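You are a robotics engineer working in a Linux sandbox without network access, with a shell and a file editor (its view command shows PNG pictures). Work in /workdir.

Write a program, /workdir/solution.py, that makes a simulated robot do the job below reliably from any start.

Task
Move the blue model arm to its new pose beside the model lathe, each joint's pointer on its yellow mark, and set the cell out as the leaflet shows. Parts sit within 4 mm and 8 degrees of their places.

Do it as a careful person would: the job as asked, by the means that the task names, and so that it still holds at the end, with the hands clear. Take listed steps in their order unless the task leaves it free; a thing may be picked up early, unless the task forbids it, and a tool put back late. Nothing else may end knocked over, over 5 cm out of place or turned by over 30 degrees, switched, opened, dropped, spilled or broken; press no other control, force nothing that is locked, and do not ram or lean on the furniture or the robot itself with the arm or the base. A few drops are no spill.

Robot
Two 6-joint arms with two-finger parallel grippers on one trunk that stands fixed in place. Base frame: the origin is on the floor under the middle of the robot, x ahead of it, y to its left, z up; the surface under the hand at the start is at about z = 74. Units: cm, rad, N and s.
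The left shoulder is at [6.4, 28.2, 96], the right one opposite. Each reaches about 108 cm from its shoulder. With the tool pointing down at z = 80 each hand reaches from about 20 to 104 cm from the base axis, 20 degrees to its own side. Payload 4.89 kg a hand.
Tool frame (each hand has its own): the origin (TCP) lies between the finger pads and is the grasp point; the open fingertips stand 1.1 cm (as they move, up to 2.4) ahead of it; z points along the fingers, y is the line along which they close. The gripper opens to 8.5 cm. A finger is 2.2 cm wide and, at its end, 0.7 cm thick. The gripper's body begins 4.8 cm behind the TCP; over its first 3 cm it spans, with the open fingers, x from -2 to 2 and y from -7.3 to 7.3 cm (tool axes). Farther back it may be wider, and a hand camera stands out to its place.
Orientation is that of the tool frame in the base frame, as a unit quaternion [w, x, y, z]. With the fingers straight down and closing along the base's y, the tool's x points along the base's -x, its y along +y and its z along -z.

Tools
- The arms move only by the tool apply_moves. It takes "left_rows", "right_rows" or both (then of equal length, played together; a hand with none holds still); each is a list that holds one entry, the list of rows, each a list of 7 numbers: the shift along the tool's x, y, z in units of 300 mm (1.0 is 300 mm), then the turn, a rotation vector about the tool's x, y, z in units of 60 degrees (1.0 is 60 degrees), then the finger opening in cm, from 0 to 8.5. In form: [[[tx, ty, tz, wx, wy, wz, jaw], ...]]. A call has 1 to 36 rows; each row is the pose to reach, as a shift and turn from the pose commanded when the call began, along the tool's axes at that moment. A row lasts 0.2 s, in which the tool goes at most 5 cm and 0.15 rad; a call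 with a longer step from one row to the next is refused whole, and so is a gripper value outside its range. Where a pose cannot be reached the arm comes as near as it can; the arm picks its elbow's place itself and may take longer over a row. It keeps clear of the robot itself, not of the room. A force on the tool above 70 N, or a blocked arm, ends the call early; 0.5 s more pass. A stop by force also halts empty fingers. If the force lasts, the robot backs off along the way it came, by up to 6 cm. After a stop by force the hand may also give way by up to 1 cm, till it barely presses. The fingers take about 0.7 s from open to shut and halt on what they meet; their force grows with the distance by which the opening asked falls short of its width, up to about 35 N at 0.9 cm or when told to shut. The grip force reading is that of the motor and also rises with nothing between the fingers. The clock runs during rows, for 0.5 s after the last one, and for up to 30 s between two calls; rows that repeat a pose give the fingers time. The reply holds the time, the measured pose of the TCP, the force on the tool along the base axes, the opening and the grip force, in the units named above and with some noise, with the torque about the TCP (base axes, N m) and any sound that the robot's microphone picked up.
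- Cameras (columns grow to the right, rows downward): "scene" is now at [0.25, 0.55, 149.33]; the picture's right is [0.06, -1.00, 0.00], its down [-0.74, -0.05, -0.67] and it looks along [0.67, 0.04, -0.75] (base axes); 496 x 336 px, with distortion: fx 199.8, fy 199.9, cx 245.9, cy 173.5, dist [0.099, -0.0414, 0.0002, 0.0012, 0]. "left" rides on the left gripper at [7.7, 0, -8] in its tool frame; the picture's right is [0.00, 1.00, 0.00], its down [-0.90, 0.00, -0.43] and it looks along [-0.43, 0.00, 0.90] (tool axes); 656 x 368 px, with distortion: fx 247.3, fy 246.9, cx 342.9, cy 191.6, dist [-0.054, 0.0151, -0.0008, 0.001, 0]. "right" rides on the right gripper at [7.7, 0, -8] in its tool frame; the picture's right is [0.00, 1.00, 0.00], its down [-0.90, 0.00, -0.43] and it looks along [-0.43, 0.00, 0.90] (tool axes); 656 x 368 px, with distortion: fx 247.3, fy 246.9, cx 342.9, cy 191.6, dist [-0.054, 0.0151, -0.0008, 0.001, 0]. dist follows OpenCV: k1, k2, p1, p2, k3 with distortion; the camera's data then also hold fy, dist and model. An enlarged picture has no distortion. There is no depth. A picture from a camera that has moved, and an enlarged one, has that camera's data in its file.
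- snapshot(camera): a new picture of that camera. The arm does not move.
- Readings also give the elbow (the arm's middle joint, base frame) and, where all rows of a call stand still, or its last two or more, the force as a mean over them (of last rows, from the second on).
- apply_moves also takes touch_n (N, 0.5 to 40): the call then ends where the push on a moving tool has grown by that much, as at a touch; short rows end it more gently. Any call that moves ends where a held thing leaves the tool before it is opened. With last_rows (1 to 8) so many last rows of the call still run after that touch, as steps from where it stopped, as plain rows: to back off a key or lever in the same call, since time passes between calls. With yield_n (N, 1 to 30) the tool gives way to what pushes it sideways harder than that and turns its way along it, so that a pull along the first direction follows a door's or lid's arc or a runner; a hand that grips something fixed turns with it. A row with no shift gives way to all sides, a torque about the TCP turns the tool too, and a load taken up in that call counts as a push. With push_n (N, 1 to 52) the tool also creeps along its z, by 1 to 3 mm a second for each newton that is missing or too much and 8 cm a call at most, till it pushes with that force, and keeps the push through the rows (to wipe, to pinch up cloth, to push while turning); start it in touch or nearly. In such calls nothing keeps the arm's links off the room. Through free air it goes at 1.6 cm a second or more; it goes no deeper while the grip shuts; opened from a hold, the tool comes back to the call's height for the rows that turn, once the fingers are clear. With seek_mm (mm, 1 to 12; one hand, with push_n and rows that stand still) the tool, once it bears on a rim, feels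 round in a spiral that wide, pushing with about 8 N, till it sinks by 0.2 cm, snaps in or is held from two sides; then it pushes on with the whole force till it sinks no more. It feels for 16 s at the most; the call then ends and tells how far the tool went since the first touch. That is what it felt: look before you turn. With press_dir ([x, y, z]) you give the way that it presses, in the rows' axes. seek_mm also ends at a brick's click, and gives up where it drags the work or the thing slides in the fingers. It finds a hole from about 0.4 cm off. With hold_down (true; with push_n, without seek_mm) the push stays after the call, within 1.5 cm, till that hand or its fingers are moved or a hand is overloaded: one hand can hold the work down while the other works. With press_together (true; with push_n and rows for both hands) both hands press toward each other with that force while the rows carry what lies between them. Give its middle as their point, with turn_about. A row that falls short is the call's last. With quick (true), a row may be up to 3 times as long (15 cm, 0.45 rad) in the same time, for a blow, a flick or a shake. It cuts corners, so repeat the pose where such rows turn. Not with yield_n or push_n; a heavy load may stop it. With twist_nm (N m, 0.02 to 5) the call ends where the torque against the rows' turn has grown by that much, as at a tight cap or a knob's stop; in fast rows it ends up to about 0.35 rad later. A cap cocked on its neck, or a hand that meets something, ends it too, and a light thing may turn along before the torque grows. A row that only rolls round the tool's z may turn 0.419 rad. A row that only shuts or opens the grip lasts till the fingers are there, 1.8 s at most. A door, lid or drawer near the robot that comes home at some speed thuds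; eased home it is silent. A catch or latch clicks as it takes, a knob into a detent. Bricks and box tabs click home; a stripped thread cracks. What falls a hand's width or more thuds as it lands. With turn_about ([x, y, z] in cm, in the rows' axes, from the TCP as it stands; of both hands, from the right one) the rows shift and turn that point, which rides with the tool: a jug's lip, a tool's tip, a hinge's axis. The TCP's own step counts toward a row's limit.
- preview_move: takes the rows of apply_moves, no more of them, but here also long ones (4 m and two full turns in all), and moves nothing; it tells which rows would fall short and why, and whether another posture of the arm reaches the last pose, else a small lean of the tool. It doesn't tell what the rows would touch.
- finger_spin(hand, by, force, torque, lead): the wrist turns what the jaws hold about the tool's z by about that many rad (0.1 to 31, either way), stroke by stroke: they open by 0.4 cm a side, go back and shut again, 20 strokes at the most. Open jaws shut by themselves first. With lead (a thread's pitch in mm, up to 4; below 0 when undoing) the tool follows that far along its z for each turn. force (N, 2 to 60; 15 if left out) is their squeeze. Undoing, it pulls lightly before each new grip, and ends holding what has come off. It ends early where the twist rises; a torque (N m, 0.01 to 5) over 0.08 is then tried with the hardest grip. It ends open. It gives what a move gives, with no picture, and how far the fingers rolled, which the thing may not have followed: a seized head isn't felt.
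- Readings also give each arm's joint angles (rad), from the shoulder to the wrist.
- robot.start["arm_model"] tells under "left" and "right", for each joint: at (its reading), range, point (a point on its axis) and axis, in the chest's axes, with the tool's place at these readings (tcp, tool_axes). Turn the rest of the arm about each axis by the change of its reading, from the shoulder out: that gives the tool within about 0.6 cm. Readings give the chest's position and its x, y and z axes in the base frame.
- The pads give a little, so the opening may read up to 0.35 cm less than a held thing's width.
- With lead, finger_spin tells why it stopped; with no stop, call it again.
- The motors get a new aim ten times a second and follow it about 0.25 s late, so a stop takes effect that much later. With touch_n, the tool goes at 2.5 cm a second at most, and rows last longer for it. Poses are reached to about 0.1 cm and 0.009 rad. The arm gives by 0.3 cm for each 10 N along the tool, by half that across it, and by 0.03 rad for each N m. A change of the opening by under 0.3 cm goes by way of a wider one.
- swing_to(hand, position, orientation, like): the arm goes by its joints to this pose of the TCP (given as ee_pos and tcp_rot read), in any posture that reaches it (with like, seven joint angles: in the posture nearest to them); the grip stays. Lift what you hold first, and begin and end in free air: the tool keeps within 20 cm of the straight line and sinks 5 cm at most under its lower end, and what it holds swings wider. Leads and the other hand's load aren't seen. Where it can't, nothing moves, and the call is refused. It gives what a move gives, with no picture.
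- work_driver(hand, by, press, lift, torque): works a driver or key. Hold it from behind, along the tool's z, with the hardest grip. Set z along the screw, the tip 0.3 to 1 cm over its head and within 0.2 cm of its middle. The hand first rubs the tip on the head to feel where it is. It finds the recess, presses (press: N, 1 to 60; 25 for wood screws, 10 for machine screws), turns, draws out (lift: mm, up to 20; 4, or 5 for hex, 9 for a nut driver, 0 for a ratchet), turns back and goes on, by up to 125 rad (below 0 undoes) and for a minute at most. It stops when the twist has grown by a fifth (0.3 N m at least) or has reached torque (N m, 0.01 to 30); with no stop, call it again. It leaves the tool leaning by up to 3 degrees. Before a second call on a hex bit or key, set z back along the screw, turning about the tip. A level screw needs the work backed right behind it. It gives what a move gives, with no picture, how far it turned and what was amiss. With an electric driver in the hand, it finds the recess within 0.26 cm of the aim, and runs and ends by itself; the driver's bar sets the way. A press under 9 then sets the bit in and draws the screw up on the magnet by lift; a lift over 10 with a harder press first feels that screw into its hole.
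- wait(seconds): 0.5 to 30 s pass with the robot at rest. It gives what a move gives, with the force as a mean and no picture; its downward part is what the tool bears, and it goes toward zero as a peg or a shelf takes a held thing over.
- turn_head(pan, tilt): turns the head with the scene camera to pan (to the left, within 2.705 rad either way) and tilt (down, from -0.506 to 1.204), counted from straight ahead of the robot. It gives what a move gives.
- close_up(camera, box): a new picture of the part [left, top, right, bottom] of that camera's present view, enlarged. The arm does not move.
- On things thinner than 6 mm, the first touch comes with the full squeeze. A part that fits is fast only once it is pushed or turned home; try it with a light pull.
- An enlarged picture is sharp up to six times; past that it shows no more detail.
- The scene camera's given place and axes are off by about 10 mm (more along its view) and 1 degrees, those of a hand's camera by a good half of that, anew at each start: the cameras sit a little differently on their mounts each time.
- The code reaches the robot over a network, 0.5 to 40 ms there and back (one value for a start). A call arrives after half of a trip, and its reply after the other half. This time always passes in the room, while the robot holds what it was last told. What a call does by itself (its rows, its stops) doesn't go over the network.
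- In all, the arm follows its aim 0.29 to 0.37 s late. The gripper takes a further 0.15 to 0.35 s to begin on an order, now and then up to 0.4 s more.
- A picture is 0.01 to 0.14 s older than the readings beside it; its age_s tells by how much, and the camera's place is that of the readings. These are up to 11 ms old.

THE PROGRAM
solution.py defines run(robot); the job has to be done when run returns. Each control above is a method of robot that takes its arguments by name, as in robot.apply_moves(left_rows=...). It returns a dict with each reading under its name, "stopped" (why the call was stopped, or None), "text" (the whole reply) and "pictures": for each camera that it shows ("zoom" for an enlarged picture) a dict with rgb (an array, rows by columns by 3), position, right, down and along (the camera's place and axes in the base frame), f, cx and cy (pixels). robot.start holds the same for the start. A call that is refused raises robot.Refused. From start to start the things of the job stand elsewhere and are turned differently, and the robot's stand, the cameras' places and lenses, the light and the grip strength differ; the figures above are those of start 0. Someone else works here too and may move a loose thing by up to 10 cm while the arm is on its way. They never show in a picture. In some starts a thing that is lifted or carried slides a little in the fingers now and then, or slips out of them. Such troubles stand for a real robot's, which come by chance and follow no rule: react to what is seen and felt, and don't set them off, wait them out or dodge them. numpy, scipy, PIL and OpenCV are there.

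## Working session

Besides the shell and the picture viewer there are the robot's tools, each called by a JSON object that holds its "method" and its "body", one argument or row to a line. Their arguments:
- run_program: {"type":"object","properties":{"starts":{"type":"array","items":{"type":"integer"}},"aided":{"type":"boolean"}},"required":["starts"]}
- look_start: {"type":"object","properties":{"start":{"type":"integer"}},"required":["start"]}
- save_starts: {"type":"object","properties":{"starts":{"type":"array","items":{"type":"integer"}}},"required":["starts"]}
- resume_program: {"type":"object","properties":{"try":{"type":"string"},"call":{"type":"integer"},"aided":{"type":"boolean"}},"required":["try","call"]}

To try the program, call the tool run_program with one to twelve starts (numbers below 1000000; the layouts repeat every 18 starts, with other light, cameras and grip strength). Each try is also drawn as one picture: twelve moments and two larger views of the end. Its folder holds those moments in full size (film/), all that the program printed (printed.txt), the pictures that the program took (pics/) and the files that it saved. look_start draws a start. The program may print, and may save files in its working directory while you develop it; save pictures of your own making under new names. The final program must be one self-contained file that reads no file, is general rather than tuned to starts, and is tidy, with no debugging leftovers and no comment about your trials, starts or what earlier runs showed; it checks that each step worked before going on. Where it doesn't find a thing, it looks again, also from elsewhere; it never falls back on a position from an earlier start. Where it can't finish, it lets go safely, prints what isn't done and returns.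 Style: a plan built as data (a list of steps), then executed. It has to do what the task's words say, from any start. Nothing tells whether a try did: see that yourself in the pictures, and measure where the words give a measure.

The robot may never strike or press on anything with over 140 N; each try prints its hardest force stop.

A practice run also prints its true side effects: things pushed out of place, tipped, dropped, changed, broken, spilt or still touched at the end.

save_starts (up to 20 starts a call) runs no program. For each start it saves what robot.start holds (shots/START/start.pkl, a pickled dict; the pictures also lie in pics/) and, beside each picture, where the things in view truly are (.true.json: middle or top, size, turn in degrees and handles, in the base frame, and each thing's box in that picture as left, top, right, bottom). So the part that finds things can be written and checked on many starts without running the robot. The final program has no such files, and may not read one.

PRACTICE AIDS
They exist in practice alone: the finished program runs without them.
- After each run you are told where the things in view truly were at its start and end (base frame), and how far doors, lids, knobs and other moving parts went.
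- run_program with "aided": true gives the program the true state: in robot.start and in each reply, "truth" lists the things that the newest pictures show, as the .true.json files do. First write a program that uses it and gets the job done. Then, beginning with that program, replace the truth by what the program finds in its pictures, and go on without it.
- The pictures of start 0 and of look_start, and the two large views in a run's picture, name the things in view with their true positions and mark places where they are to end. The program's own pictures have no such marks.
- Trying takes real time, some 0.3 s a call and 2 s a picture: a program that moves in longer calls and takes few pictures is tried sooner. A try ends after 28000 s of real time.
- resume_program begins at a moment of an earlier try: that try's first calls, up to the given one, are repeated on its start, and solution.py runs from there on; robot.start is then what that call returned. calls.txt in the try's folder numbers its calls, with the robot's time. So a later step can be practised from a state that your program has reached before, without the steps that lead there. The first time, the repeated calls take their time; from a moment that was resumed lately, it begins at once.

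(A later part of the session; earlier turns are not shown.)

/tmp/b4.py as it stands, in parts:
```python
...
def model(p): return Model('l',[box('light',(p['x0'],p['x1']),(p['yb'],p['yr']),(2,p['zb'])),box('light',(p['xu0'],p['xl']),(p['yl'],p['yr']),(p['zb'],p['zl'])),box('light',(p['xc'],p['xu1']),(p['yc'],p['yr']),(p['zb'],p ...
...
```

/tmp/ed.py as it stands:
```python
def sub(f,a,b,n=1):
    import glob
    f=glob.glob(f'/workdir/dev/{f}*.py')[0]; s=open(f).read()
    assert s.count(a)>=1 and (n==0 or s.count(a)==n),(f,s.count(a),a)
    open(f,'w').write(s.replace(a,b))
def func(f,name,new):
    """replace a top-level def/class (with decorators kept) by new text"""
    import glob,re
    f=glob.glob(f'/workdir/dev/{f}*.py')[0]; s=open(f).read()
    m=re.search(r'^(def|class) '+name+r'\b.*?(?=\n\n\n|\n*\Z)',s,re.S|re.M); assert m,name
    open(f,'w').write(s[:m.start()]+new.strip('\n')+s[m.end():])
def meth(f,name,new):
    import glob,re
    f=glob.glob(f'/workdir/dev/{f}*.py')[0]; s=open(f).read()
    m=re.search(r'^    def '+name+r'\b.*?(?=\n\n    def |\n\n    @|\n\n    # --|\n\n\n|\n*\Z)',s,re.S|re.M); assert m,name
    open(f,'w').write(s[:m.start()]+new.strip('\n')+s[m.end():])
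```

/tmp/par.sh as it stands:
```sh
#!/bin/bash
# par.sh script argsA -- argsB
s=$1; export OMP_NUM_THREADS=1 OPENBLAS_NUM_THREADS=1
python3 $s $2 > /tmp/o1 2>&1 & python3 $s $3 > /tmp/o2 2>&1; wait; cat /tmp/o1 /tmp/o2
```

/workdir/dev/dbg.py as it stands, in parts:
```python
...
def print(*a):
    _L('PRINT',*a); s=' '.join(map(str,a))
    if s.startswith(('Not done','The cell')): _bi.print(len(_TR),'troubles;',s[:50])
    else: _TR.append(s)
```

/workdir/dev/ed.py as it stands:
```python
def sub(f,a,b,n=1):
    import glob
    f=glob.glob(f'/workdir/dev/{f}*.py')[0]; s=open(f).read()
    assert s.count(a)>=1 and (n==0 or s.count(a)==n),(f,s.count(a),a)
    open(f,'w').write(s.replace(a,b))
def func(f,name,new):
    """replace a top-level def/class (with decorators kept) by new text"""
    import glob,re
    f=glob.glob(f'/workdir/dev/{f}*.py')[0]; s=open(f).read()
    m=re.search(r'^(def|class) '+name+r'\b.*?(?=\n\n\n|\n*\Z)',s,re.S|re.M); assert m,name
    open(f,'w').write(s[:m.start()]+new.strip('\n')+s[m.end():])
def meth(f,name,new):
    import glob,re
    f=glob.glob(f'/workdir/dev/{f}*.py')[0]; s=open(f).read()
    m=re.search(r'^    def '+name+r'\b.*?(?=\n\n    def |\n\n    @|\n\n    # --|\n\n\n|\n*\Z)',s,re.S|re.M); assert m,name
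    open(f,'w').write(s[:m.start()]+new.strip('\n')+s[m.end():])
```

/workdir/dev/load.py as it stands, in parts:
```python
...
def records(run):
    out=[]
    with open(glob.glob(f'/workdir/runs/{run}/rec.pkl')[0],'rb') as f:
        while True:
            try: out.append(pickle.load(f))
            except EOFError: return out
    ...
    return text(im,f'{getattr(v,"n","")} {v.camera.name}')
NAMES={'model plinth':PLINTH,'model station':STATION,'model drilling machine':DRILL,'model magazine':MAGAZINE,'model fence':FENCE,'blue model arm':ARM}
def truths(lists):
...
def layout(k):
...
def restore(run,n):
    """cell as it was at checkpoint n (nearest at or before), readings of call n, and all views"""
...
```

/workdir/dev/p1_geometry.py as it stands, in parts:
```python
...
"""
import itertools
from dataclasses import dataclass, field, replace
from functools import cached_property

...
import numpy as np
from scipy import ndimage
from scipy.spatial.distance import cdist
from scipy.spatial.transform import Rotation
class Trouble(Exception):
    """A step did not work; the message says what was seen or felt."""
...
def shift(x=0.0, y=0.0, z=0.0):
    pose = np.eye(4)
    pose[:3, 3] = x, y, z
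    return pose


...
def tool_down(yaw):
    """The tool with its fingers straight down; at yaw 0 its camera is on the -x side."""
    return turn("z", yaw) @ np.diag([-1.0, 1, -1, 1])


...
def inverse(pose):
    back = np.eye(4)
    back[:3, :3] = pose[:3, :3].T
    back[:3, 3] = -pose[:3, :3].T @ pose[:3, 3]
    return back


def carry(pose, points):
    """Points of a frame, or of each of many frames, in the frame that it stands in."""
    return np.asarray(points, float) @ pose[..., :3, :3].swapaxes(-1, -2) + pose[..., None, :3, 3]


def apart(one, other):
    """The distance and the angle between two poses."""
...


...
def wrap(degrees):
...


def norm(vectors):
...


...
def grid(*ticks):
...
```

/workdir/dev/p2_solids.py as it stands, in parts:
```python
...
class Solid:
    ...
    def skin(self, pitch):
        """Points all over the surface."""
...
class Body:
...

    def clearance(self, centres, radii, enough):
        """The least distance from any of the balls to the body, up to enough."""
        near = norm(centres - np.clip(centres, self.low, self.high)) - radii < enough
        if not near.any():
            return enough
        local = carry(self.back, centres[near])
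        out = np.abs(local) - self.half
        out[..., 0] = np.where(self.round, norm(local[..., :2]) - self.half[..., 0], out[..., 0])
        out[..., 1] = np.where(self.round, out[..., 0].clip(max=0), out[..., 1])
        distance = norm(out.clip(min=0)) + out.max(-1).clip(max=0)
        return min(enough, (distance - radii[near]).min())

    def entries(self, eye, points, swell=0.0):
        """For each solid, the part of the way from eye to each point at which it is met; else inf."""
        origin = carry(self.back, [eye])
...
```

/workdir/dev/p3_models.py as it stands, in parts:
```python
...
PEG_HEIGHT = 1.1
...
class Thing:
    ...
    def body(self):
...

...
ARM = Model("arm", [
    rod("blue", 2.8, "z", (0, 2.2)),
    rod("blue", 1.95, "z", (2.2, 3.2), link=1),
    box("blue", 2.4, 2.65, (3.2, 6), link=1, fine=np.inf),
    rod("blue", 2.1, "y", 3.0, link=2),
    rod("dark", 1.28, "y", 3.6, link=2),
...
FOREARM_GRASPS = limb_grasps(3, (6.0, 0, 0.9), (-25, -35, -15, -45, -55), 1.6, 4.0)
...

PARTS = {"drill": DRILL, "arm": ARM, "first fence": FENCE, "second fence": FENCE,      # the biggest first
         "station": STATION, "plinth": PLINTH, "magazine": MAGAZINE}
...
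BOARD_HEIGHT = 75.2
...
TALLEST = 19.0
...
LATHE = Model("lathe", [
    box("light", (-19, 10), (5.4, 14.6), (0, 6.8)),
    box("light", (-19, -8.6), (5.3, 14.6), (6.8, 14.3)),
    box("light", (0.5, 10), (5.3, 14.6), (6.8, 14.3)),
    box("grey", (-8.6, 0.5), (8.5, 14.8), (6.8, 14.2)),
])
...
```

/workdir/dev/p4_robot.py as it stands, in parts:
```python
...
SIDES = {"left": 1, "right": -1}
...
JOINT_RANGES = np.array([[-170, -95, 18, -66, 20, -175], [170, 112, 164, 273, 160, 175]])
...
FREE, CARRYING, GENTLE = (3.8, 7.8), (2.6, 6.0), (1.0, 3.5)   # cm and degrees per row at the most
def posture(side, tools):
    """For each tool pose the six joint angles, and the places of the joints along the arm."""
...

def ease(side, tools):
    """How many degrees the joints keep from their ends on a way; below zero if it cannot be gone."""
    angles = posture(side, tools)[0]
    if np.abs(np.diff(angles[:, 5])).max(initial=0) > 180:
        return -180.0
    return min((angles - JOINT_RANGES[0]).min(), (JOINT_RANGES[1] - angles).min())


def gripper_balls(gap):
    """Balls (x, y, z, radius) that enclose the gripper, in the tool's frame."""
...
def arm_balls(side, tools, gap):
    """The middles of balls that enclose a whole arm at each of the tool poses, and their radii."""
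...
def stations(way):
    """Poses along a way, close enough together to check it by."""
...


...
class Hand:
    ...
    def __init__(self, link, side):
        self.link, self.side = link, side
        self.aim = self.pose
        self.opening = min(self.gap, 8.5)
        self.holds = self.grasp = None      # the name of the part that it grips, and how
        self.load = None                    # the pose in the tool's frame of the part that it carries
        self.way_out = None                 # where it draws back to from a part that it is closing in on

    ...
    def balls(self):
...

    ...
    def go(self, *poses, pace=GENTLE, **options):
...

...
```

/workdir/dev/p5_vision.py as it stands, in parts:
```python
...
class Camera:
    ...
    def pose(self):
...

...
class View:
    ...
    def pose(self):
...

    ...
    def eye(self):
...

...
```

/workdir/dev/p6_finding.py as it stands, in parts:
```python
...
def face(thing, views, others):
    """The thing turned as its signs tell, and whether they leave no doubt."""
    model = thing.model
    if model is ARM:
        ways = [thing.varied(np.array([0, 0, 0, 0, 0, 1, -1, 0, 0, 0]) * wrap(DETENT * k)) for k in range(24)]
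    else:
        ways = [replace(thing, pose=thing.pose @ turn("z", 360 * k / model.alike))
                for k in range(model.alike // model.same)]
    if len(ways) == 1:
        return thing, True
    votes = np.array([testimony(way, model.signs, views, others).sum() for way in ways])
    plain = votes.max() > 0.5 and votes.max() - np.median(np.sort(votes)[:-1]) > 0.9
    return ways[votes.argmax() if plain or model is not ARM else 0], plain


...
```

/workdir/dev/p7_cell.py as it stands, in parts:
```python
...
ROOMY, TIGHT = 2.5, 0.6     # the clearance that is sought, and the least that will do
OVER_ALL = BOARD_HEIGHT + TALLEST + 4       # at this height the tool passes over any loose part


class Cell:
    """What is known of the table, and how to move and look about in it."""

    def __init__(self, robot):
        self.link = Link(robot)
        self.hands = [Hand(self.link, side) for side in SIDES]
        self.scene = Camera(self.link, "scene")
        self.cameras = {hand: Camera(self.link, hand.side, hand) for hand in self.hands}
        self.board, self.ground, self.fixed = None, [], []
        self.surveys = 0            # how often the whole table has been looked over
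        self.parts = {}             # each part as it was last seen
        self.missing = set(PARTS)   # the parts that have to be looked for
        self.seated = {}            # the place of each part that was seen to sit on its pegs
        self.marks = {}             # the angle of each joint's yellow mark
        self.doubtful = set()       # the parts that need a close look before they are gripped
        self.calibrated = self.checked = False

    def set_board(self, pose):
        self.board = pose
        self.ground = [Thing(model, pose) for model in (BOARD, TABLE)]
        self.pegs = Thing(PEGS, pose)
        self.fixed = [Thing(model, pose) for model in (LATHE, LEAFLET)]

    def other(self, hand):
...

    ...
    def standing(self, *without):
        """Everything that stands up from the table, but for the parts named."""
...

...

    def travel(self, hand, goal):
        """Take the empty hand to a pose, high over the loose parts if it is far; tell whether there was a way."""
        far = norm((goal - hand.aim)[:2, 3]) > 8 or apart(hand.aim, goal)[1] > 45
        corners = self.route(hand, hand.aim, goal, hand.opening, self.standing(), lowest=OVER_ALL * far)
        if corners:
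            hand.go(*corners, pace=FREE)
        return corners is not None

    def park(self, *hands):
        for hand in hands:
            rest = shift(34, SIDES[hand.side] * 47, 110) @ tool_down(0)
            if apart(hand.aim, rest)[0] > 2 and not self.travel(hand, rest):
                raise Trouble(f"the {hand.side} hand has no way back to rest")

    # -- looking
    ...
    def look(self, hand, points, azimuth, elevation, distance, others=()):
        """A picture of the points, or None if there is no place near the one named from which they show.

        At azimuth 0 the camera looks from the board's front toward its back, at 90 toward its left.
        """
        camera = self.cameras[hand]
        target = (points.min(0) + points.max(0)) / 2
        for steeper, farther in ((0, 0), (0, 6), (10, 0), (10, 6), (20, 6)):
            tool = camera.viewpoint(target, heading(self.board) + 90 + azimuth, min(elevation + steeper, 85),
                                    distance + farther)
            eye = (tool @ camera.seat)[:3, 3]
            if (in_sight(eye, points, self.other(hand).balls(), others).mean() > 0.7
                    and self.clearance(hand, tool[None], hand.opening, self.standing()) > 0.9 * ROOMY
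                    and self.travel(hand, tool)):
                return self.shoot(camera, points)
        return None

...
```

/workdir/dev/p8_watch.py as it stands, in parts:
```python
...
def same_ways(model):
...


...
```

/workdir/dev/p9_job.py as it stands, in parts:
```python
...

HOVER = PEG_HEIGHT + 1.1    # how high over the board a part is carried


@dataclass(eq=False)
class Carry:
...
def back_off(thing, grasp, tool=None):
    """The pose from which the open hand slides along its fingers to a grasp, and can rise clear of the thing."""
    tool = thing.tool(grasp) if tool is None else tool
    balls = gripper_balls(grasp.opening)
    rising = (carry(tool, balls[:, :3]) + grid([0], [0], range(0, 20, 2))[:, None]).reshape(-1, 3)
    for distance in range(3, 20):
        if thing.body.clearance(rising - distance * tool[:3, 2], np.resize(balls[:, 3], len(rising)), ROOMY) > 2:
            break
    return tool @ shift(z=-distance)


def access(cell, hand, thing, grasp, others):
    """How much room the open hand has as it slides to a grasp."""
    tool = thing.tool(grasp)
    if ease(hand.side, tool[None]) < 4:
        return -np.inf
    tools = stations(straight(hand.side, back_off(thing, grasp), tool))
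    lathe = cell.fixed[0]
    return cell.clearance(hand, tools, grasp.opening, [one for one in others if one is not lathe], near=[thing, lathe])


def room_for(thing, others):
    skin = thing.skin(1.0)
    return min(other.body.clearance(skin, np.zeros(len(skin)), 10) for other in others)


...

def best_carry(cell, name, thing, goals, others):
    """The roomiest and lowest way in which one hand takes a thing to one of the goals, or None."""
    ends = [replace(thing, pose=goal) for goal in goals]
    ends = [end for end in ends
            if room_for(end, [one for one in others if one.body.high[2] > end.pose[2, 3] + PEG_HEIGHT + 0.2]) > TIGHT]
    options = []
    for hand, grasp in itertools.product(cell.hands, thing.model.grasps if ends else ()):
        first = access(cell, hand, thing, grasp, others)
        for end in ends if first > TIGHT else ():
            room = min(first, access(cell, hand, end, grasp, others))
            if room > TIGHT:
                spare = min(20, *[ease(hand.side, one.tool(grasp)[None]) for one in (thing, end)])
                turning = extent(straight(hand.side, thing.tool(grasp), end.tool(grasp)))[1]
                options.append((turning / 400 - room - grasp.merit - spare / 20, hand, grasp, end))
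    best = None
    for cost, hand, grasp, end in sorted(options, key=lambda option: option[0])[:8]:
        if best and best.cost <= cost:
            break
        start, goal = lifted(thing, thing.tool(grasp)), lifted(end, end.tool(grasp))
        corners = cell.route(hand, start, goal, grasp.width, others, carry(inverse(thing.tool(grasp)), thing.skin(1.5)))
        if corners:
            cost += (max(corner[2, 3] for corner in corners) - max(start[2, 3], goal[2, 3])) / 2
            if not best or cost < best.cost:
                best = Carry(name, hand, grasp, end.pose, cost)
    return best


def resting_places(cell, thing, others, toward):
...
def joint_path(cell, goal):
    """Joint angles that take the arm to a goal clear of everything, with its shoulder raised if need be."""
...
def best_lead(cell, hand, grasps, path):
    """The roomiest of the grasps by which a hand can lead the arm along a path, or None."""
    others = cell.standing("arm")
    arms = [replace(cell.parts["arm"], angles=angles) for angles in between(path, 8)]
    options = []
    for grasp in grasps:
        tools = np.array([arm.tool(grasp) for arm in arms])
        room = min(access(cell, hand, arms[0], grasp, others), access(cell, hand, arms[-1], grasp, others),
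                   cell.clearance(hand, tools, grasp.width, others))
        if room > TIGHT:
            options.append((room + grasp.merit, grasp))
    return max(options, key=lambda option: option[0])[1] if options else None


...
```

View /tmp/m.png

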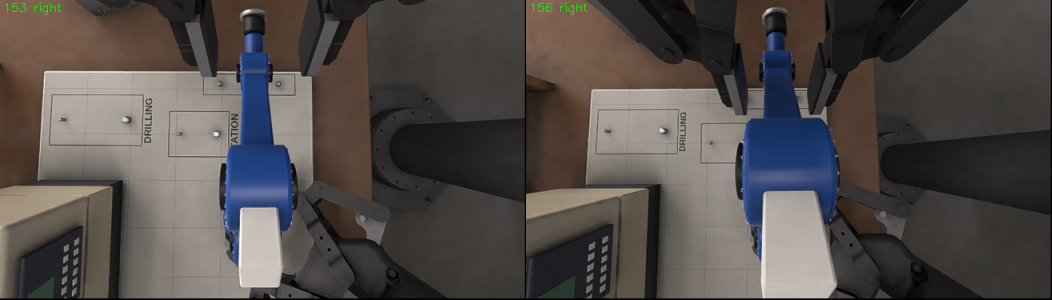

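```bash
cd /workdir; cat > /tmp/e1.py <<'EOF'
exec(open('/workdir/dev/ed.py').read())
sub('p1','from scipy import ndimage\n','from scipy.sparse.csgraph import dijkstra\n')
sub('p1','import itertools\n','import itertools\nfrom collections import Counter\n')
meth('p2','clearance','''
    def clearance(self, centres, radii, enough):
        """The distance from each of the balls to the body, up to enough."""
        gaps = np.full(len(centres), float(enough))
        near = norm(centres - np.clip(centres, self.low, self.high)) - radii < enough
        if near.any():
            local = carry(self.back, centres[near])
            out = np.abs(local) - self.half
            out[..., 0] = np.where(self.round, norm(local[..., :2]) - self.half[..., 0], out[..., 0])
            out[..., 1] = np.where(self.round, out[..., 0].clip(max=0), out[..., 1])
            distance = norm(out.clip(min=0)) + out.max(-1).clip(max=0)
            gaps[near] = (distance.min(0) - radii[near]).clip(max=enough)
        return gaps
''')
func('p4','ease','''
def ease(side, tools):
    """How many degrees the joints keep from their ends at each tool pose; below zero if it is out of reach."""
    angles = posture(side, tools)[0]
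    return np.minimum(angles - JOINT_RANGES[0], JOINT_RANGES[1] - angles).min(1)
''')
func('p4','straight','''
def coordinates(side, tools):
    """For each tool pose its place, its lean about two level axes of its own, and its yaw as the wrist counts it."""
    angles = posture(side, tools)[0]
    swing = np.cross([0, 0, -1], tools[:, :3, 2])
    swing *= (np.arccos(-tools[:, 2, 2].clip(-1, 1)) / np.maximum(norm(swing), 1e-9))[:, None]
    upright = Rotation.from_rotvec(-swing).as_matrix() @ tools[:, :3, :3]
    about = SIDES[side] * (angles[:, 5] - angles[:, 0])
    yaw = about + wrap(np.degrees(np.arctan2(-upright[:, 0, 1], upright[:, 1, 1])) - about)
    own = Rotation.from_rotvec(np.outer(-yaw, [0, 0, 1]), degrees=True).apply(np.degrees(swing))
    return np.c_[tools[:, :3, 3], own[:, :2], yaw]


def tools_at(places):
    """The reverse of coordinates."""
    poses = np.tile(np.eye(4), (len(places), 1, 1))
    poses[:, :3, :3] = (Rotation.from_rotvec(places[:, 5:] * [0, 0, 1], degrees=True)
                        * Rotation.from_rotvec(places[:, 3:] * [1, 1, 0], degrees=True)).as_matrix()
    poses[:, :3, 3] = places[:, :3]
    return poses @ tool_down(0)


def straight(side, start, end):
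    """The way between two tool poses, turning as the wrist can: poses for the parts of it gone."""
    first, last = coordinates(side, np.array([start, end]))
    return lambda parts: tools_at(first + np.outer(parts, last - first))
''')
sub('p7','''OVER_ALL = BOARD_HEIGHT + TALLEST + 4       # at this height the tool passes over any loose part
''','''OVER_ALL = BOARD_HEIGHT + TALLEST + 4       # at this height the tool passes over any loose part
SKIM = 1.0                  # how high a part is carried over what lies beneath it


def cheapest_way(costs, is_clear, patience):
    """The nodes after the first on a cheap way from node 0 to node 1, and its cost; legs are checked as needed."""
    to_go = 1.3 * dijkstra(costs, indices=1)
    costs = costs.copy()
    costs[:, 0] = np.inf
    ways, spent = {0: []}, {0: 0.0}
    for _ in range(patience):
        reached = list(ways)
        totals = np.array(list(spent.values()))[:, None] + costs[reached] + to_go
        row, node = np.unravel_index(totals.argmin(), totals.shape)
        if np.isinf(totals[row, node]):
            break
        last = reached[row]
        if is_clear(last, node):
            ways[node], spent[node] = ways[last] + [node], spent[last] + costs[last, node]
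            costs[:, node] = np.inf
            if node == 1:
                return ways[1], spent[1]
        costs[last, node] = np.inf
    return [], np.inf
''')
sub('p7','''        self.calibrated = self.checked = False
''','''        self.tried = Counter()      # how often each hand has tried each grasp
        self.chance = np.random.default_rng(0)
        self.calibrated = self.checked = False
''')
meth('p7','clearance','''
    def clearance(self, hand, tools, opening, things, near=(), load=np.zeros((0, 3))):
        """How far the arm and its load keep from everything at each of these tool poses, up to ROOMY.

        The ground and the things in near are well known, so the distance from them counts threefold.
        """
        middles, radii = arm_balls(hand.side, tools, opening)
        others, sizes = self.other(hand).balls()
        middles = np.concatenate([middles, carry(tools, load)], 1).reshape(-1, 3)
        radii = np.tile(np.r_[radii, np.zeros(len(load))], len(tools))
        gaps = [(cdist(middles, others) - sizes).min(1) - radii - 0.5]
        gaps += [3 * thing.body.clearance(middles, radii, ROOMY / 3) for thing in (*self.ground, self.pegs, *near)]
        gaps += [thing.body.clearance(middles, radii, ROOMY) for thing in things]
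        return np.minimum(np.min(gaps, 0).reshape(len(tools), -1).min(1), ease(hand.side, tools) / 2 - 1.5)

    def waypoints(self, ends, count):
        """Tool coordinates through which an empty hand might pass between two ends."""
        tops = OVER_ALL + np.array([0, 5, 11, 18, 26])
        risen = [[x, y, max(z, top), *lean, yaw] for x, y, z, *own, yaw in ends for top in tops for lean in (own, (0, 0))]
        between = ends[0] + np.outer(self.chance.uniform(-0.5, 1.5, count).clip(0, 1), ends[1] - ends[0])
        strays = (self.chance.normal(size=(count, 6)) + [0, 0, 1, 0, 0, 0]) * [1, 1, 1, 1.5, 1.5, 3]
        return np.vstack([risen, between + strays * self.chance.choice([1.5, 4, 12], (count, 1))])

    def load_points(self, ends, count, load):
        """Tool coordinates at which a load is held level and low over the table, round about two ends."""
        low, high = ends.min(0) - [10, 10, 0, 0, 0, 40], ends.max(0) + [10, 10, 0, 0, 0, 40]
        low[3:5] = high[3:5] = ends[1, 3:5]
        spots = np.vstack([ends, self.chance.uniform(low, high, (count, 6))])
        spots[:, 2] = BOARD_HEIGHT + SKIM - carry(tools_at(spots), load)[..., 2].min(1) + spots[:, 2]
        middles = carry(inverse(self.board), carry(tools_at(spots), [load.mean(0)])[:, 0])
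        spots = spots[(middles[:, 1] > -17) | (np.arange(len(spots)) < 2)]
        levels = [(-1.2, None), (0, None), (PEG_HEIGHT, None), (4, 8), (8, 8), (12, 8), (20, 8)]
        return np.vstack([spots[:some] + [0, 0, level, 0, 0, 0] for level, some in levels])
''')
meth('p7','route','''
    def route(self, hand, start, goal, opening, things, load=np.zeros((0, 3))):
        """The poses at the corners of a clear way between two tool poses, and its cost.

        An empty hand keeps over the loose parts, which may have been moved; a load is kept low, for it may fall.
        """
        def rooms(places):
            return self.clearance(hand, tools_at(places), opening, things, load=load)

        def is_clear(i, j):
            steps = np.linspace(nodes[i], nodes[j], 2 + int(lengths[i, j] / 1.2))
            wanted = min(0.8 * ROOMY, room[i], room[j]) - 0.15
            return all(rooms(steps[k::5]).min() > wanted for k in (2, 0, 4, 1, 3) if k < len(steps))

        ends = coordinates(hand.side, np.array([start, goal]))
        for count in (70, 200) if len(load) else (0, 120, 400):
            nodes = np.vstack([ends, self.load_points(ends, count, load) if len(load) else self.waypoints(ends, count)])
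            room = rooms(nodes)
            if room[1] < 0:
                break
            usable = (room > min(1.2, room[:2].min())) | (np.arange(len(nodes)) < 2)
            nodes, room = nodes[usable], room[usable]
            lengths, sideways = (cdist(nodes * scale, nodes * scale) for scale in (STRIDE, STRIDE * [1, 1, 0, 1, 1, 1]))
            if len(load):
                points = carry(inverse(self.board) @ tools_at(nodes), load)
                risk = points[..., 2].min(1) + 1.2 * (np.abs(points.mean(1)[:, :2]) > (22, 15)).any(1)
            else:
                risk = 3.0 * (nodes[:, 2] < OVER_ALL - 0.1)
            risk = risk.clip(min=0) + ROOMY - room
            way, cost = cheapest_way(8 + lengths + sideways * (risk + risk[:, None]) / 2, is_clear, 40 + 5 * count)
            if way:
                return list(tools_at(nodes[way])), cost
        return [], np.inf
''')
meth('p7','travel','''
    def travel(self, hand, goal):
        """Take the empty hand to a pose; tell whether there was a way."""
        corners, _ = self.route(hand, hand.aim, goal, hand.opening, self.standing())
        hand.go(*corners, pace=FREE)
        return bool(corners)
''')
meth('p7','park','''
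    def park(self, *hands):
        for hand in hands:
            if apart(hand.aim, hand.rest)[0] > 2 and not self.travel(hand, hand.rest):
                raise Trouble(f"the {hand.side} hand has no way back to rest")
''')
sub('p7','SKIM = 1.0 ','STRIDE = np.array([1, 1, 1, 0.25, 0.25, 0.18])      # how many cm a unit of each tool coordinate counts for\nSKIM = 1.0 ')
sub('p7','self.standing()) > 0.9 * ROOMY','self.standing())[0] > 0.9 * ROOMY')
sub('p4','''        self.aim = self.pose
        self.opening''','''        self.aim = self.pose
        self.rest = shift(34, SIDES[side] * 47, 110) @ tool_down(0)
        self.opening''')
sub('p9','''HOVER = PEG_HEIGHT + 1.1    # how high over the board a part is carried


''','')
sub('p9','''np.resize(balls[:, 3], len(rising)), ROOMY) > 2:''','''np.resize(balls[:, 3], len(rising)), ROOMY).min() > 2:''')
func('p9','access','''
def access(cell, hand, thing, grasp, others):
    """How much room the open hand has as it slides to a grasp."""
    tool = thing.tool(grasp)
    if ease(hand.side, tool[None])[0] < 4:
        return -np.inf
    tools = stations(straight(hand.side, back_off(thing, grasp), tool))
    far = [other for other in others if other.model is not LATHE]
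    return cell.clearance(hand, tools, grasp.opening, far, near=[thing, cell.fixed[0]]).min()
''')
sub('p9','np.zeros(len(skin)), 10) for other','np.zeros(len(skin)), 10).min() for other')
func('p9','lifted','''
def lifted(cell, thing, tool):
    """The tool pose at which a thing is held clear of what it stands on, and of the pegs there."""
    pegged = thing.pose[2, 3] > BOARD_HEIGHT + 2 or room_for(thing, [cell.pegs]) < 0.5
    return shift(z=SKIM + PEG_HEIGHT * pegged) @ tool
''')
func('p9','best_carry','''
def best_carry(cell, name, thing, goals, others):
    """The roomiest and lowest way in which one hand takes a thing to one of the goals, or None."""
    ends = [replace(thing, pose=goal) for goal in goals]
    ends = [end for end in ends
            if room_for(end, [one for one in others if one.body.high[2] > end.pose[2, 3] + PEG_HEIGHT + 0.2]) > TIGHT]
    options = []
    for hand, grasp in itertools.product(cell.hands, thing.model.grasps if ends else ()):
        first = access(cell, hand, thing, grasp, others)
        for end in ends if first > TIGHT else ():
            room = min(first, access(cell, hand, end, grasp, others))
            if room > TIGHT:
                tools = np.array([thing.tool(grasp), end.tool(grasp)])
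                merit = room + grasp.merit + min(20, *ease(hand.side, tools)) / 20 - 0.4 * cell.tried[hand, grasp]
                length = norm(np.diff(coordinates(hand.side, tools), axis=0)[0] * STRIDE)
                options.append((length / 25 - merit, merit, hand, grasp, end))
    best = None
    for least, merit, hand, grasp, end in sorted(options, key=lambda option: option[0])[:6]:
        if best and best.cost < least + 1.5:
            break
        start, goal = (lifted(cell, one, one.tool(grasp)) for one in (thing, end))
        cost = cell.route(hand, start, goal, grasp.width, others, carry(inverse(thing.tool(grasp)), thing.skin(1.5)))[1]
        if cost / 50 - merit < (best.cost if best else np.inf) and all(
                cell.route(hand, hand.rest, back_off(one, grasp), grasp.opening, others + [one])[0] for one in (thing, end)):
            best = Carry(name, hand, grasp, end.pose, cost / 50 - merit)
    return best
''')
sub('p9','cell.clearance(hand, tools, grasp.width, others))','cell.clearance(hand, tools, grasp.width, others).min())')
sub('p6','''    return ways[votes.argmax() if plain or model is not ARM else 0], plain
''','''    best = 0 if model is ARM and not (plain and votes[0] < -0.5) else votes.argmax()
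    return ways[best], plain and votes[best] > 0.5
''')
EOF
python3 /tmp/e1.py; cat /tmp/b1.py; cat > /tmp/c6.py <<'EOF'
exec(open('/workdir/dev/load.py').read())
c,V=restore('016_start3',166); h=c.hands[1]
for h in c.hands:
    t0=time.time(); print(h.side,posture(h.side,h.aim[None])[0],c.clearance(h,h.aim[None],h.opening,c.standing()),c.clearance(h,h.aim[None],h.opening,[])); r=c.route(h,h.aim,h.rest,h.opening,c.standing()); print(coordinates(h.side,np.array([h.aim,*r[0]])),r[1],time.time()-t0)
c,V=restore('016_start2',135); h=c.hands[1]; arm=c.parts['arm']; print(arm.angles,[x.holds for x in c.hands])
EOF
python3 /tmp/c6.py
```

```text
exec(open('/workdir/dev/load.py').read())
for k in map(int,sys.argv[1:]):
    cell=layout(k); out=[]; t0=time.time(); miss=set(PARTS)-set(cell.parts)
    for model,i in [(PLINTH,0),(ARM,0),(None,0),(STATION,0),(DRILL,0),(MAGAZINE,0),(FENCE,0),(FENCE,1)]:
        if model is None:
            if 'arm' not in cell.seated: continue
            L,R=cell.hands; cell.marks=dict(enumerate([135,30,15,-45])); rest=L.aim
            rooms=[access(cell,L,cell.parts['arm'],g,cell.standing('arm','plinth')) for g in BASE_GRASPS]
            room,g=max(zip(rooms,BASE_GRASPS),key=lambda o:o[0]+o[1].merit*(o[0]>TIGHT)); put(cell,L,cell.parts['arm'].tool(g)); cell.link.readings['left_finger_gap']=5.6; s=f'hold{BASE_GRASPS.index(g)}:{room:.1f}'
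            for goal,G in (([0,30,15,15],FOREARM_GRASPS),([0,30,15,-45],HAND_GRASPS),([0,30,15,-45],HAND_GRASPS),([135,30,15,-45],FOREARM_GRASPS)):
                if np.allclose(goal,cell.parts['arm'].angles): continue
                path=joint_path(cell,np.array(goal,float))
                if not path: s+=' NOPATH'; continue
                g=best_lead(cell,R,G,path)
                if not g and len(path)==2: path[1]=(path[0]+path[1])/2; g=best_lead(cell,R,G,path)
                s+=f' {G.index(g) if g else "NONE"}/{len(path)}'; cell.parts['arm']=replace(cell.parts['arm'],angles=path[-1])
            put(cell,L,rest); out.append(s); continue
        place=model.places[i]
        for n in range(4):
            job=None
            for name in sorted([n for n in cell.parts if PARTS[n] is model and n not in cell.seated],key=lambda n:apart(cell.parts[n].pose,cell.board@shift(*place))[0]):
                job=next_carry(cell,name,place)
                if job: break
            if not job: out.append(model.name[:3]+' FAIL'); break
            cell.parts[job.name]=replace(cell.parts[job.name],pose=job.goal); b=cell.on_board(job.goal)[:3,3]; done=norm(b-place)<.1 and job.name==name
            out.append(f'{job.name[:3]}{job.hand.side[0].upper()}{PARTS[job.name].grasps.index(job.grasp)}:{job.cost:.1f}'+('' if done else f'>({b[0]:.0f},{b[1]:.0f})'))
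            if done: cell.seated[name]=place; break
    print(k,cell.board[:2,3].astype(int),*miss,' '.join(out),f'{time.time()-t0:.0f}s',flush=True)
left [[ 23.815  45.799 132.953 235.631  84.8    -3.386]] [2.5] [2.5]
[[ 51.823   4.731  81.645   0.002 -57.032 -30.018]
 [ 51.823   4.731  98.2     0.002 -57.032 -30.018]
 [ 34.     47.    110.      0.      0.      0.   ]] 82.31464888508988 0.05036163330078125
right [[ 33.752  60.115  27.674  67.993  93.874 -10.544]] [2.002] [2.5]
[[ 63.694  10.703  92.583  -0.03   20.157  44.973]
 [ 63.694  10.703  98.2     0.      0.     44.973]
 [ 34.    -47.    116.2     0.      0.      0.   ]
 [ 34.    -47.    110.      0.      0.      0.   ]] 114.38874139207647 0.07721900939941406
[ -2.849 -39.253  59.8    15.027] [None, None]
```

```bash
cd /workdir; cat > /tmp/c6.py <<'EOF'
exec(open('/workdir/dev/load.py').read())
rec=records('016_start2'); n=[i for i,(a,k,r) in enumerate(rec) if i>125 and 'left_rows' in k and k['left_rows'][0][0][6]==0][0]
c,V=restore('016_start2',n); L,R=c.hands; arm=c.parts['arm']; print(n,arm.angles,L.gap)
path=joint_path(c,np.array([arm.angles[0],30,15,15.])); print(path)
others=c.standing('arm'); arms=[replace(arm,angles=a) for a in between(path,8)]
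for g in FOREARM_GRASPS:
    tools=np.array([a.tool(g) for a in arms])
    print(access(c,R,arms[0],g,others).round(1),access(c,R,arms[-1],g,others).round(1),c.clearance(R,tools,g.width,others).round(1),posture('right',tools[:1])[0].round())
EOF
python3 /tmp/c6.py; /tmp/par.sh /tmp/b1.py "0 1 2 3 4 5 6 7 8" "9 10 11 12 13 14 15 16 17"
```

```text
143 [ -2.849 -39.253  59.8    15.027] 5.59
[array([ -2.849, -39.253,  59.8  ,  15.027]), array([-2.849, 30.   , 15.   , 15.   ])]
0.4 2.5 [1.1 2.  2.5 2.5 2.5 2.5 2.5 2.5 2.5 2.5] [[ 13.  28.  91. 118.  94. -74.]]
0.4 2.5 [1.1 2.  2.5 2.5 2.5 2.5 2.5 2.5 2.5 2.5] [[ 13.  28.  91. 118.  94. 106.]]
0.2 2.5 [1.  1.8 2.5 2.5 2.5 2.5 2.5 2.5 2.5 2.5] [[ 16.  30.  87. 113. 104. -70.]]
0.2 2.5 [1.  1.8 2.5 2.5 2.5 2.5 2.5 2.5 2.5 2.5] [[ 16.  30.  87. 113. 104. 110.]]
0.3 2.5 [1.2 1.8 2.4 2.5 2.5 2.5 2.5 2.5 2.5 2.5] [[  9.  26.  95. 122.  85. -78.]]
0.3 2.5 [1.2 1.8 2.4 2.5 2.5 2.5 2.5 2.5 2.5 2.5] [[  9.  26.  95. 122.  85. 102.]]
0.1 2.5 [0.9 1.7 2.5 2.5 2.5 2.5 2.5 2.5 2.5 2.5] [[ 19.  33.  83. 107. 113. -66.]]
0.1 2.5 [0.9 1.7 2.5 2.5 2.5 2.5 2.5 2.5 2.5 2.5] [[ 19.  33.  83. 107. 113. 114.]]
-0.4 -0.4 [0.7 1.5 2.4 2.5 2.5 2.5 2.5 2.5 2.5 2.5] [[ 22.  37.  79. 100. 121. -61.]]
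-0.1 2.5 [0.7 1.5 2.4 2.5 2.5 2.5 2.5 2.5 2.5 2.5] [[ 22.  37.  79. 100. 121. 119.]]
Still running in the background as job /tmp/bash_jobs.1000/ccd363eca27b (pid 4250).
```

```bash
cat /tmp/o1 /tmp/o2
```

```text
(no output)
```

```bash
kill -- -$(cat /tmp/bash_jobs.1000/ccd363eca27b/pid); cd /workdir; sed -i 's/.min(1) - radii - 0.5\]/.min(1) - radii]/' dev/p7_cell.py; cat > /tmp/c7.py <<'EOF'
exec(open('/workdir/dev/load.py').read())
cell=layout(int(sys.argv[1])); _r=Cell.route; _cw=cheapest_way
def cheapest_way(costs,is_clear,p):
    n=[0]
    def f(i,j): n[0]+=1; return is_clear(i,j)
    r=_cw(costs,f,p); print('     nodes',len(costs),'checks',n[0]); return r
def route(s,hand,a,b,*k):
    t0=time.time(); r=_r(s,hand,a,b,*k); print('  route',hand.side,len(k),f'{time.time()-t0:.1f}s',round(r[1]),coordinates(hand.side,np.array([a,*r[0]]))[:,[0,1,2,5]].round(1).tolist() if len(k)>2 else '',flush=True); return r
Cell.route=route
for name,i in [('plinth',0),('arm',0),('station',0),('drill',0),('magazine',0),('first fence',0)]:
    place=PARTS[name].places[i]; t0=time.time(); job=best_carry(cell,name,cell.parts[name],[cell.board@shift(*place)@w for w in same_ways(PARTS[name])],cell.standing(name))
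    print(name,job and job.cost,time.time()-t0,flush=True); cell.parts[name]=replace(cell.parts[name],pose=cell.board@shift(*place),angles=np.array([135,30,15,-45.]))
EOF
timeout 100 python3 /tmp/c7.py 0 | cut -c1-250
```

```text
     nodes 71 checks 37
  route left 3 0.2s 151 [[51.5, -25.1, 77.3, -64.0], [51.5, -25.1, 79.6, -64.0], [55.5, -2.5, 79.6, 90.0]]
     nodes 18 checks 2
  route left 2 0.0s 111 
     nodes 22 checks 2
  route left 2 0.0s 91 
     nodes 79 checks 63
  route right 3 0.4s 151 [[51.5, -25.1, 77.3, -64.0], [51.5, -25.1, 79.6, -64.0], [55.5, -2.5, 79.6, 90.0]]
     nodes 62 checks 36
  route right 3 0.2s 153 [[51.5, -25.1, 77.3, 26.0], [51.5, -25.1, 79.6, 26.0], [55.5, -2.5, 79.6, 180.0]]
plinth -0.3688303267070894 1.1349174976348877
     nodes 104 checks 67
  route left 3 1.7s 124 [[58.4, 19.9, 86.7, 97.0], [59.8, 12.0, 86.7, 84.5], [55.5, 0.1, 94.7, 90.0], [55.5, 0.1, 90.0, 90.0]]
     nodes 22 checks 2
  route left 2 0.0s 66 
     nodes 21 checks 2
  route left 2 0.0s 77 
     nodes 95 checks 37
  route left 3 0.4s 122 [[58.4, 19.9, 86.7, -83.0], [59.4, 11.1, 86.7, -104.2], [55.5, 0.1, 94.7, -90.0], [55.5, 0.1, 90.0, -90.0]]
     nodes 22 checks 2
  route left 2 0.0s 65 
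     nodes 21 checks 2
  route left 2 0.0s 77 
     nodes 94 checks 30
  route right 3 0.4s 109 [[58.4, 19.9, 86.7, 97.0], [58.9, 7.4, 86.7, 98.5], [58.9, 7.4, 90.7, 98.5], [55.5, 0.1, 90.0, 90.0]]
     nodes 20 checks 2
  route right 2 0.0s 93 
     nodes 22 checks 2
  route right 2 0.0s 72 
arm -1.3206513025449662 4.066210985183716
     nodes 98 checks 78
  route right 3 0.6s 132 [[55.7, -38.9, 80.2, 16.0], [49.6, -26.3, 80.2, -2.3], [49.6, -26.3, 82.5, -2.3], [61.5, -10.0, 82.5, -0.0]]
     nodes 22 checks 2
  route right 2 0.0s 56 
     nodes 22 checks 2
  route right 2 0.0s 76 
station -0.8082819761264592 0.7979586124420166
     nodes 126 checks 56
  route right 3 1.2s 119 [[65.9, -25.5, 89.3, -158.0], [71.2, -25.7, 89.3, -71.4], [71.2, -25.7, 90.5, -71.4], [72.8, -11.5, 91.6, 0.0]]
     nodes 22 checks 2
  route right 2 0.0s 69 
     nodes 20 checks 2
  route right 2 0.0s 73 
drill -0.8305517311449346 1.2910521030426025
     nodes 80 checks 142
  route left 3 0.8s 189 [[81.8, 33.2, 80.2, -124.0], [80.7, 37.9, 81.4, -104.2], [60.8, 24.0, 82.5, -74.4], [53.5, 7.0, 82.5, 0.0]]
     nodes 18 checks 2
  route left 2 0.0s 86 
     nodes 22 checks 2
  route left 2 0.0s 74 
     nodes 81 checks 390
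     nodes 175 checks 1040Traceback (most recent call last):
  File "/tmp/c7.py", line 11, in <module>
    place=PARTS[name].places[i]; t0=time.time(); job=best_carry(cell,name,cell.parts[name],[cell.board@shift(*place)@w for w in same_ways(PARTS[name])],cell.standing(name))
                                                     ~~~~~~~~~~^^^^^^^^^^^^^^^^^^^^^^^^^^^^^^^^^^^^^^^^^^^^^^^^^^^^^^^^^^^^^^^^^^^^^^^^^^^^^^^^^^^^^^^^^^^^^^^^^^^^^^^^^^^^^
  File "/workdir/dev/p9_job.py", line 65, in best_carry
    cost = cell.route(hand, start, goal, grasp.width, others, carry(inverse(thing.tool(grasp)), thing.skin(1.5)))[1]
           ~~~~~~~~~~^^^^^^^^^^^^^^^^^^^^^^^^^^^^^^^^^^^^^^^^^^^^^^^^^^^^^^^^^^^^^^^^^^^^^^^^^^^^^^^^^^^^^^^^^^^^
  File "/tmp/c7.py", line 8, in route
    t0=time.time(); r=_r(s,hand,a,b,*k); print('  route',hand.side,len(k),f'{time.time()-t0:.1f}s',round(r[1]),coordinates(hand.side,np.array([a,*r[0]]))[:,[0,1,2,5]].round(1).tolist() if len(k)>2 else '',flush=True); return r
                                                                                                   ~~~~~^^^^^^
OverflowError: cannot convert float infinity to integer
```

```bash
cd /workdir; cat > /tmp/e1.py <<'EOF'
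exec(open('/workdir/dev/ed.py').read())
sub('p1','from scipy.sparse.csgraph import dijkstra\n','from scipy.sparse import csr_matrix\nfrom scipy.sparse.csgraph import dijkstra\nfrom scipy.spatial import KDTree\n')
meth('p7','load_points','''
    def relief(self, things, margin):
        """A function that gives, for points, the height of the highest of the things within a margin of them."""
        corner, pitch, eye = np.array([20, -85]), 0.5, np.array([65, 0, 1e5])
        floor = grid(*(corner[:, None] + pitch * np.arange(340)), [0]).reshape(340, 340, 3)[:200].reshape(-1, 3)
        parts = np.min([thing.body.reached(eye, floor) for thing in things], 0).clip(max=1)
        disc = cv2.getStructuringElement(cv2.MORPH_ELLIPSE, (1 + 2 * round(margin / pitch),) * 2)
        heights = cv2.dilate(np.float32(eye[2] * (1 - parts)).reshape(200, 340), disc)

        def height(points):
            cells = ((points[..., :2] - corner) / pitch + 0.5).astype(int).clip(0, np.array(heights.shape) - 1)
            return heights[cells[..., 0], cells[..., 1]]
        return height

    def low_road(self, side, ends, opening, things, load):
        """Tool coordinates along the way between two ends on which a load, held level, need be lifted least."""
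        ground, pegs, tops = self.relief(self.ground, 0), self.relief([*self.ground, self.pegs], 1.5), self.relief(things, 2)
        low, high = ends.min(0) - [24, 12, 0, 0, 0, 90], ends.max(0) + [12, 12, 0, 0, 0, 90]
        places = grid(np.arange(low[0], high[0], 2), np.arange(low[1], high[1], 2), *ends[1, 2:5, None],
                      np.arange(low[5], high[5], 15))
        places = np.vstack([[*ends[0, :2], *ends[1, 2:5], ends[0, 5]], ends[1], places])
        balls = gripper_balls(opening)
        shell = (balls[:, None, :3] + balls[:, None, 3:] * np.vstack([np.eye(3), -np.eye(3)])).reshape(-1, 3)
        solid = np.vstack([load, shell])
        under = carry(tools_at(ends[1:])[0], solid)
        columns = np.lexsort([under[:, 2], *np.round(under[:, :2].T / 1.5)])
        solid = solid[columns[np.unique(np.round(under[columns, :2] / 1.5), axis=0, return_index=True)[1]]]
        points = carry(tools_at(places), solid)
        places[:, 2] += (np.maximum(pegs(points) + SKIM, tops(points) + 2) - points[..., 2]).max(1)
        tools = tools_at(places)
        middles = carry(tools, [load.mean(0)])[:, 0]
        risk = 1 + places[:, 2] - ends[1, 2] + under[:len(load), 2].min() - ground(middles - [4, 0, 0]).clip(max=ground(middles))
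        risk[ease(side, tools) < 8] = 100
        pairs = KDTree(places * STRIDE * [1, 1, 0, 1, 1, 1]).query_pairs(3.5, output_type="ndarray")
        steps = (places[pairs[:, 0]] - places[pairs[:, 1]]) * STRIDE
        costs = norm(steps) + np.hypot(norm(steps[:, :2]), steps[:, 5]) * (risk[pairs].mean(1) - 1)
        after = dijkstra(csr_matrix((costs + 1e-6, pairs.T), (len(places),) * 2), False, 1, True)[1]
        way = [0]
        while way[-1] != 1:
            way.append(after[way[-1]])
        road = places[way]
        higher = road.copy()
        higher[:, 2] = cv2.dilate(road[:, 2:3], np.ones((5, 1)))[:, 0]
        return np.unique(np.vstack([road, higher]), axis=0)
''')
sub('p7','''        for count in (70, 200) if len(load) else (0, 120, 400):
            nodes = np.vstack([ends, self.load_points(ends, count, load) if len(load) else self.waypoints(ends, count)])
            room = rooms(nodes)
            if room[1] < 0:
                break
''','''        for count in () if rooms(ends)[1] < 0 else (100,) if len(load) else (0, 120, 400):
            nodes = np.vstack([ends, self.low_road(hand.side, ends, opening, things, load) if len(load)
                               else self.waypoints(ends, count)])
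            room = rooms(nodes)
''')
EOF
python3 /tmp/e1.py; sed -i 's/round(r\[1\])/np.round(r[1])/; s/print(.     nodes.,len(costs),.checks.,n\[0\]);/len(costs)>24 and print("   nodes",len(costs),"checks",n[0]);/; s/r=_r(s,hand,a,b,\*k); print/r=_r(s,hand,a,b,*k); len(k)>2 and print/' /tmp/c7.py; timeout 100 python3 /tmp/c7.py 0 | cut -c1-330
```

```text
  route left 3 0.4s 148.0 [[51.5, -25.1, 77.3, -64.0], [51.5, -23.1, 79.6, -49.0], [55.5, -2.5, 79.6, 90.0]]
  route right 3 0.4s 148.0 [[51.5, -25.1, 77.3, -64.0], [51.5, -23.1, 79.6, -49.0], [55.5, -2.5, 79.6, 90.0]]
  route right 3 0.3s 148.0 [[51.5, -25.1, 77.3, 26.0], [51.5, -23.1, 79.6, 41.0], [55.5, -2.5, 79.6, 180.0]]
plinth -0.43556153460026836 1.2395262718200684
  route left 3 0.3s 104.0 [[58.4, 19.9, 86.7, 97.0], [59.5, 12.1, 86.7, 90.0], [57.5, 6.1, 89.9, 90.0], [55.5, 0.1, 90.0, 90.0]]
arm -1.4181703106615693 1.3661510944366455
  route right 3 0.4s 121.0 [[55.7, -38.9, 80.2, 16.0], [49.7, -24.9, 80.2, 0.0], [55.7, -16.9, 82.5, 0.0], [61.5, -10.0, 82.5, -0.0]]
station -1.0266286636312332 0.48223257064819336
  route right 3 0.4s 112.0 [[65.9, -25.5, 89.3, -158.0], [71.9, -25.5, 89.3, -98.0], [71.9, -17.5, 91.6, -23.0], [72.8, -11.5, 91.6, 0.0]]
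drill -0.9694699590695377 0.4557816982269287
   nodes 30 checks 167
  route left 3 0.8s inf [[81.8, 33.2, 80.2, -124.0]]
   nodes 28 checks 189
  route left 3 0.9s inf [[81.8, 33.2, 80.2, -34.0]]
   nodes 28 checks 161
  route left 3 0.8s 153.0 [[81.8, 33.2, 80.2, -34.0], [69.5, 31.0, 81.4, -60.0], [63.5, 25.0, 81.8, -60.0], [63.5, 23.0, 81.4, -60.0], [53.5, 7.0, 82.5, -90.0]]
magazine 0.9299817957485623 2.5924854278564453
   nodes 48 checks 441
  route left 3 1.6s 238.0 [[59.6, 35.9, 84.8, 2.0], [46.0, 32.5, 84.8, -90.0], [46.0, -15.5, 84.8, -75.0], [50.0, -21.5, 84.8, -30.0], [56.0, -17.5, 87.1, 0.0], [56.0, -15.5, 87.1, 0.0]]
   nodes 44 checks 349
  route left 3 1.3s 233.0 [[57.6, 35.8, 84.8, 2.0], [46.0, 34.5, 84.8, -90.0], [46.0, -9.5, 84.8, -90.0], [46.0, -9.5, 86.0, -90.0], [50.0, -11.5, 87.1, -60.0], [54.0, -15.5, 87.1, 0.0]]
   nodes 49 checks 540
  route left 3 2.3s inf [[59.6, 35.9, 84.8, 2.0]]
   nodes 43 checks 504
  route left 3 2.1s 244.0 [[61.6, 36.0, 84.8, 2.0], [46.0, 30.5, 84.8, -90.0], [46.0, -5.5, 84.8, -90.0], [46.0, -9.5, 86.0, -105.0], [46.0, -11.5, 86.0, -120.0], [50.0, -15.5, 87.1, -180.0], [54.0, -15.5, 87.1, -180.0]]
   nodes 48 checks 441
  route left 3 1.8s 238.0 [[59.6, 35.9, 84.8, 2.0], [46.0, 32.5, 84.8, -90.0], [46.0, -15.5, 84.8, -75.0], [50.0, -21.5, 84.8, -30.0], [56.0, -17.5, 87.1, -0.0], [56.0, -15.5, 87.1, 0.0]]
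   nodes 44 checks 349
  route left 3 1.3s 233.0 [[57.6, 35.8, 84.8, 2.0], [46.0, 34.5, 84.8, -90.0], [46.0, -9.5, 84.8, -90.0], [46.0, -9.5, 86.0, -90.0], [50.0, -11.5, 87.1, -60.0], [54.0, -15.5, 87.1, 0.0]]
first fence 1.8055197487100512 10.491069078445435
```

```bash
cd /workdir; cat > /tmp/c8.py <<'EOF'
exec(open('/workdir/dev/load.py').read())
cell=layout(0); _l=Cell.low_road
def low_road(s,side,ends,opening,things,load):
    r=_l(s,side,ends,opening,things,load); h=cell.hands[side=='right']; T=tools_at(r)
    print(np.c_[r[:,[0,1,2,5]],s.clearance(h,T,opening,things,load=load),s.clearance(h,T,opening,[],load=load),ease(side,T)].round(1)); sys.exit()
for name,i in [('plinth',0),('arm',0),('station',0),('drill',0),('magazine',0)]:
    place=PARTS[name].places[i]
    if name=='magazine': Cell.low_road=low_road; job=best_carry(cell,name,cell.parts[name],[cell.board@shift(*place)@w for w in same_ways(PARTS[name])],cell.standing(name))
    cell.parts[name]=replace(cell.parts[name],pose=cell.board@shift(*place),angles=np.array([135,30,15,-45.]))
EOF
python3 /tmp/c8.py
```

```text
[[  53.5    7.    82.5    0.     2.5    2.5   45.3]
 [  53.5    9.    82.5   -4.     2.5    2.5   42.6]
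 [  53.5   11.    81.4   -4.     2.5    2.5   40.3]
 [  53.5   11.    82.5   -4.     2.5    2.5   40.6]
 [  55.5   13.    81.4   -4.     2.5    2.5   41.1]
 [  55.5   13.    82.5   -4.     2.5    2.5   41.3]
 [  57.5   15.    81.4   -4.     2.5    2.5   42. ]
 [  59.5   17.    81.4   -4.     2.5    2.5   43.3]
 [  61.5   19.    81.4   -4.     2.5    2.5   44.8]
 [  63.5   21.    81.4   -4.     2.5    2.5   46.5]
 [  63.5   23.    81.4  -19.     2.5    2.5   44.7]
 [  65.5   25.    81.4  -19.     1.7    2.5   46.9]
 [  65.5   25.    81.8  -19.     2.     2.5   47. ]
 [  65.5   27.    81.4  -34.     2.     2.5   46.8]
 [  65.5   27.    81.8  -34.     2.3    2.5   46.9]
 [  67.5   29.    81.8  -34.     1.9    2.5   49.7]
 [  69.5   31.    81.8  -34.     2.     2.5   52.6]
 [  71.5   33.    80.2  -34.     1.7    2.5   55.5]
 [  71.5   33.    81.8  -34.     2.5    2.5   55.8]
 [  73.5   33.    80.2  -34.     1.7    2.5   56.6]
 [  73.5   33.    81.8  -34.     2.5    2.5   56.6]
 [  75.5   33.    80.4  -49.     1.3    2.5   53. ]
 [  77.5   33.    80.2  -79.     2.5    2.5   50. ]
 [  77.5   33.    80.4  -79.     2.5    2.5   50. ]
 [  77.5   33.    80.4  -64.     0.9    2.5   50.8]
 [  79.5   33.    80.2  -94.     2.5    2.5   50.6]
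 [  79.5   33.    80.4  -94.     2.5    2.5   50.6]
 [  81.5   33.    80.2 -109.     2.5    2.5   50. ]
 [  81.8   33.2   80.2 -124.     2.5    2.5   41. ]]
```

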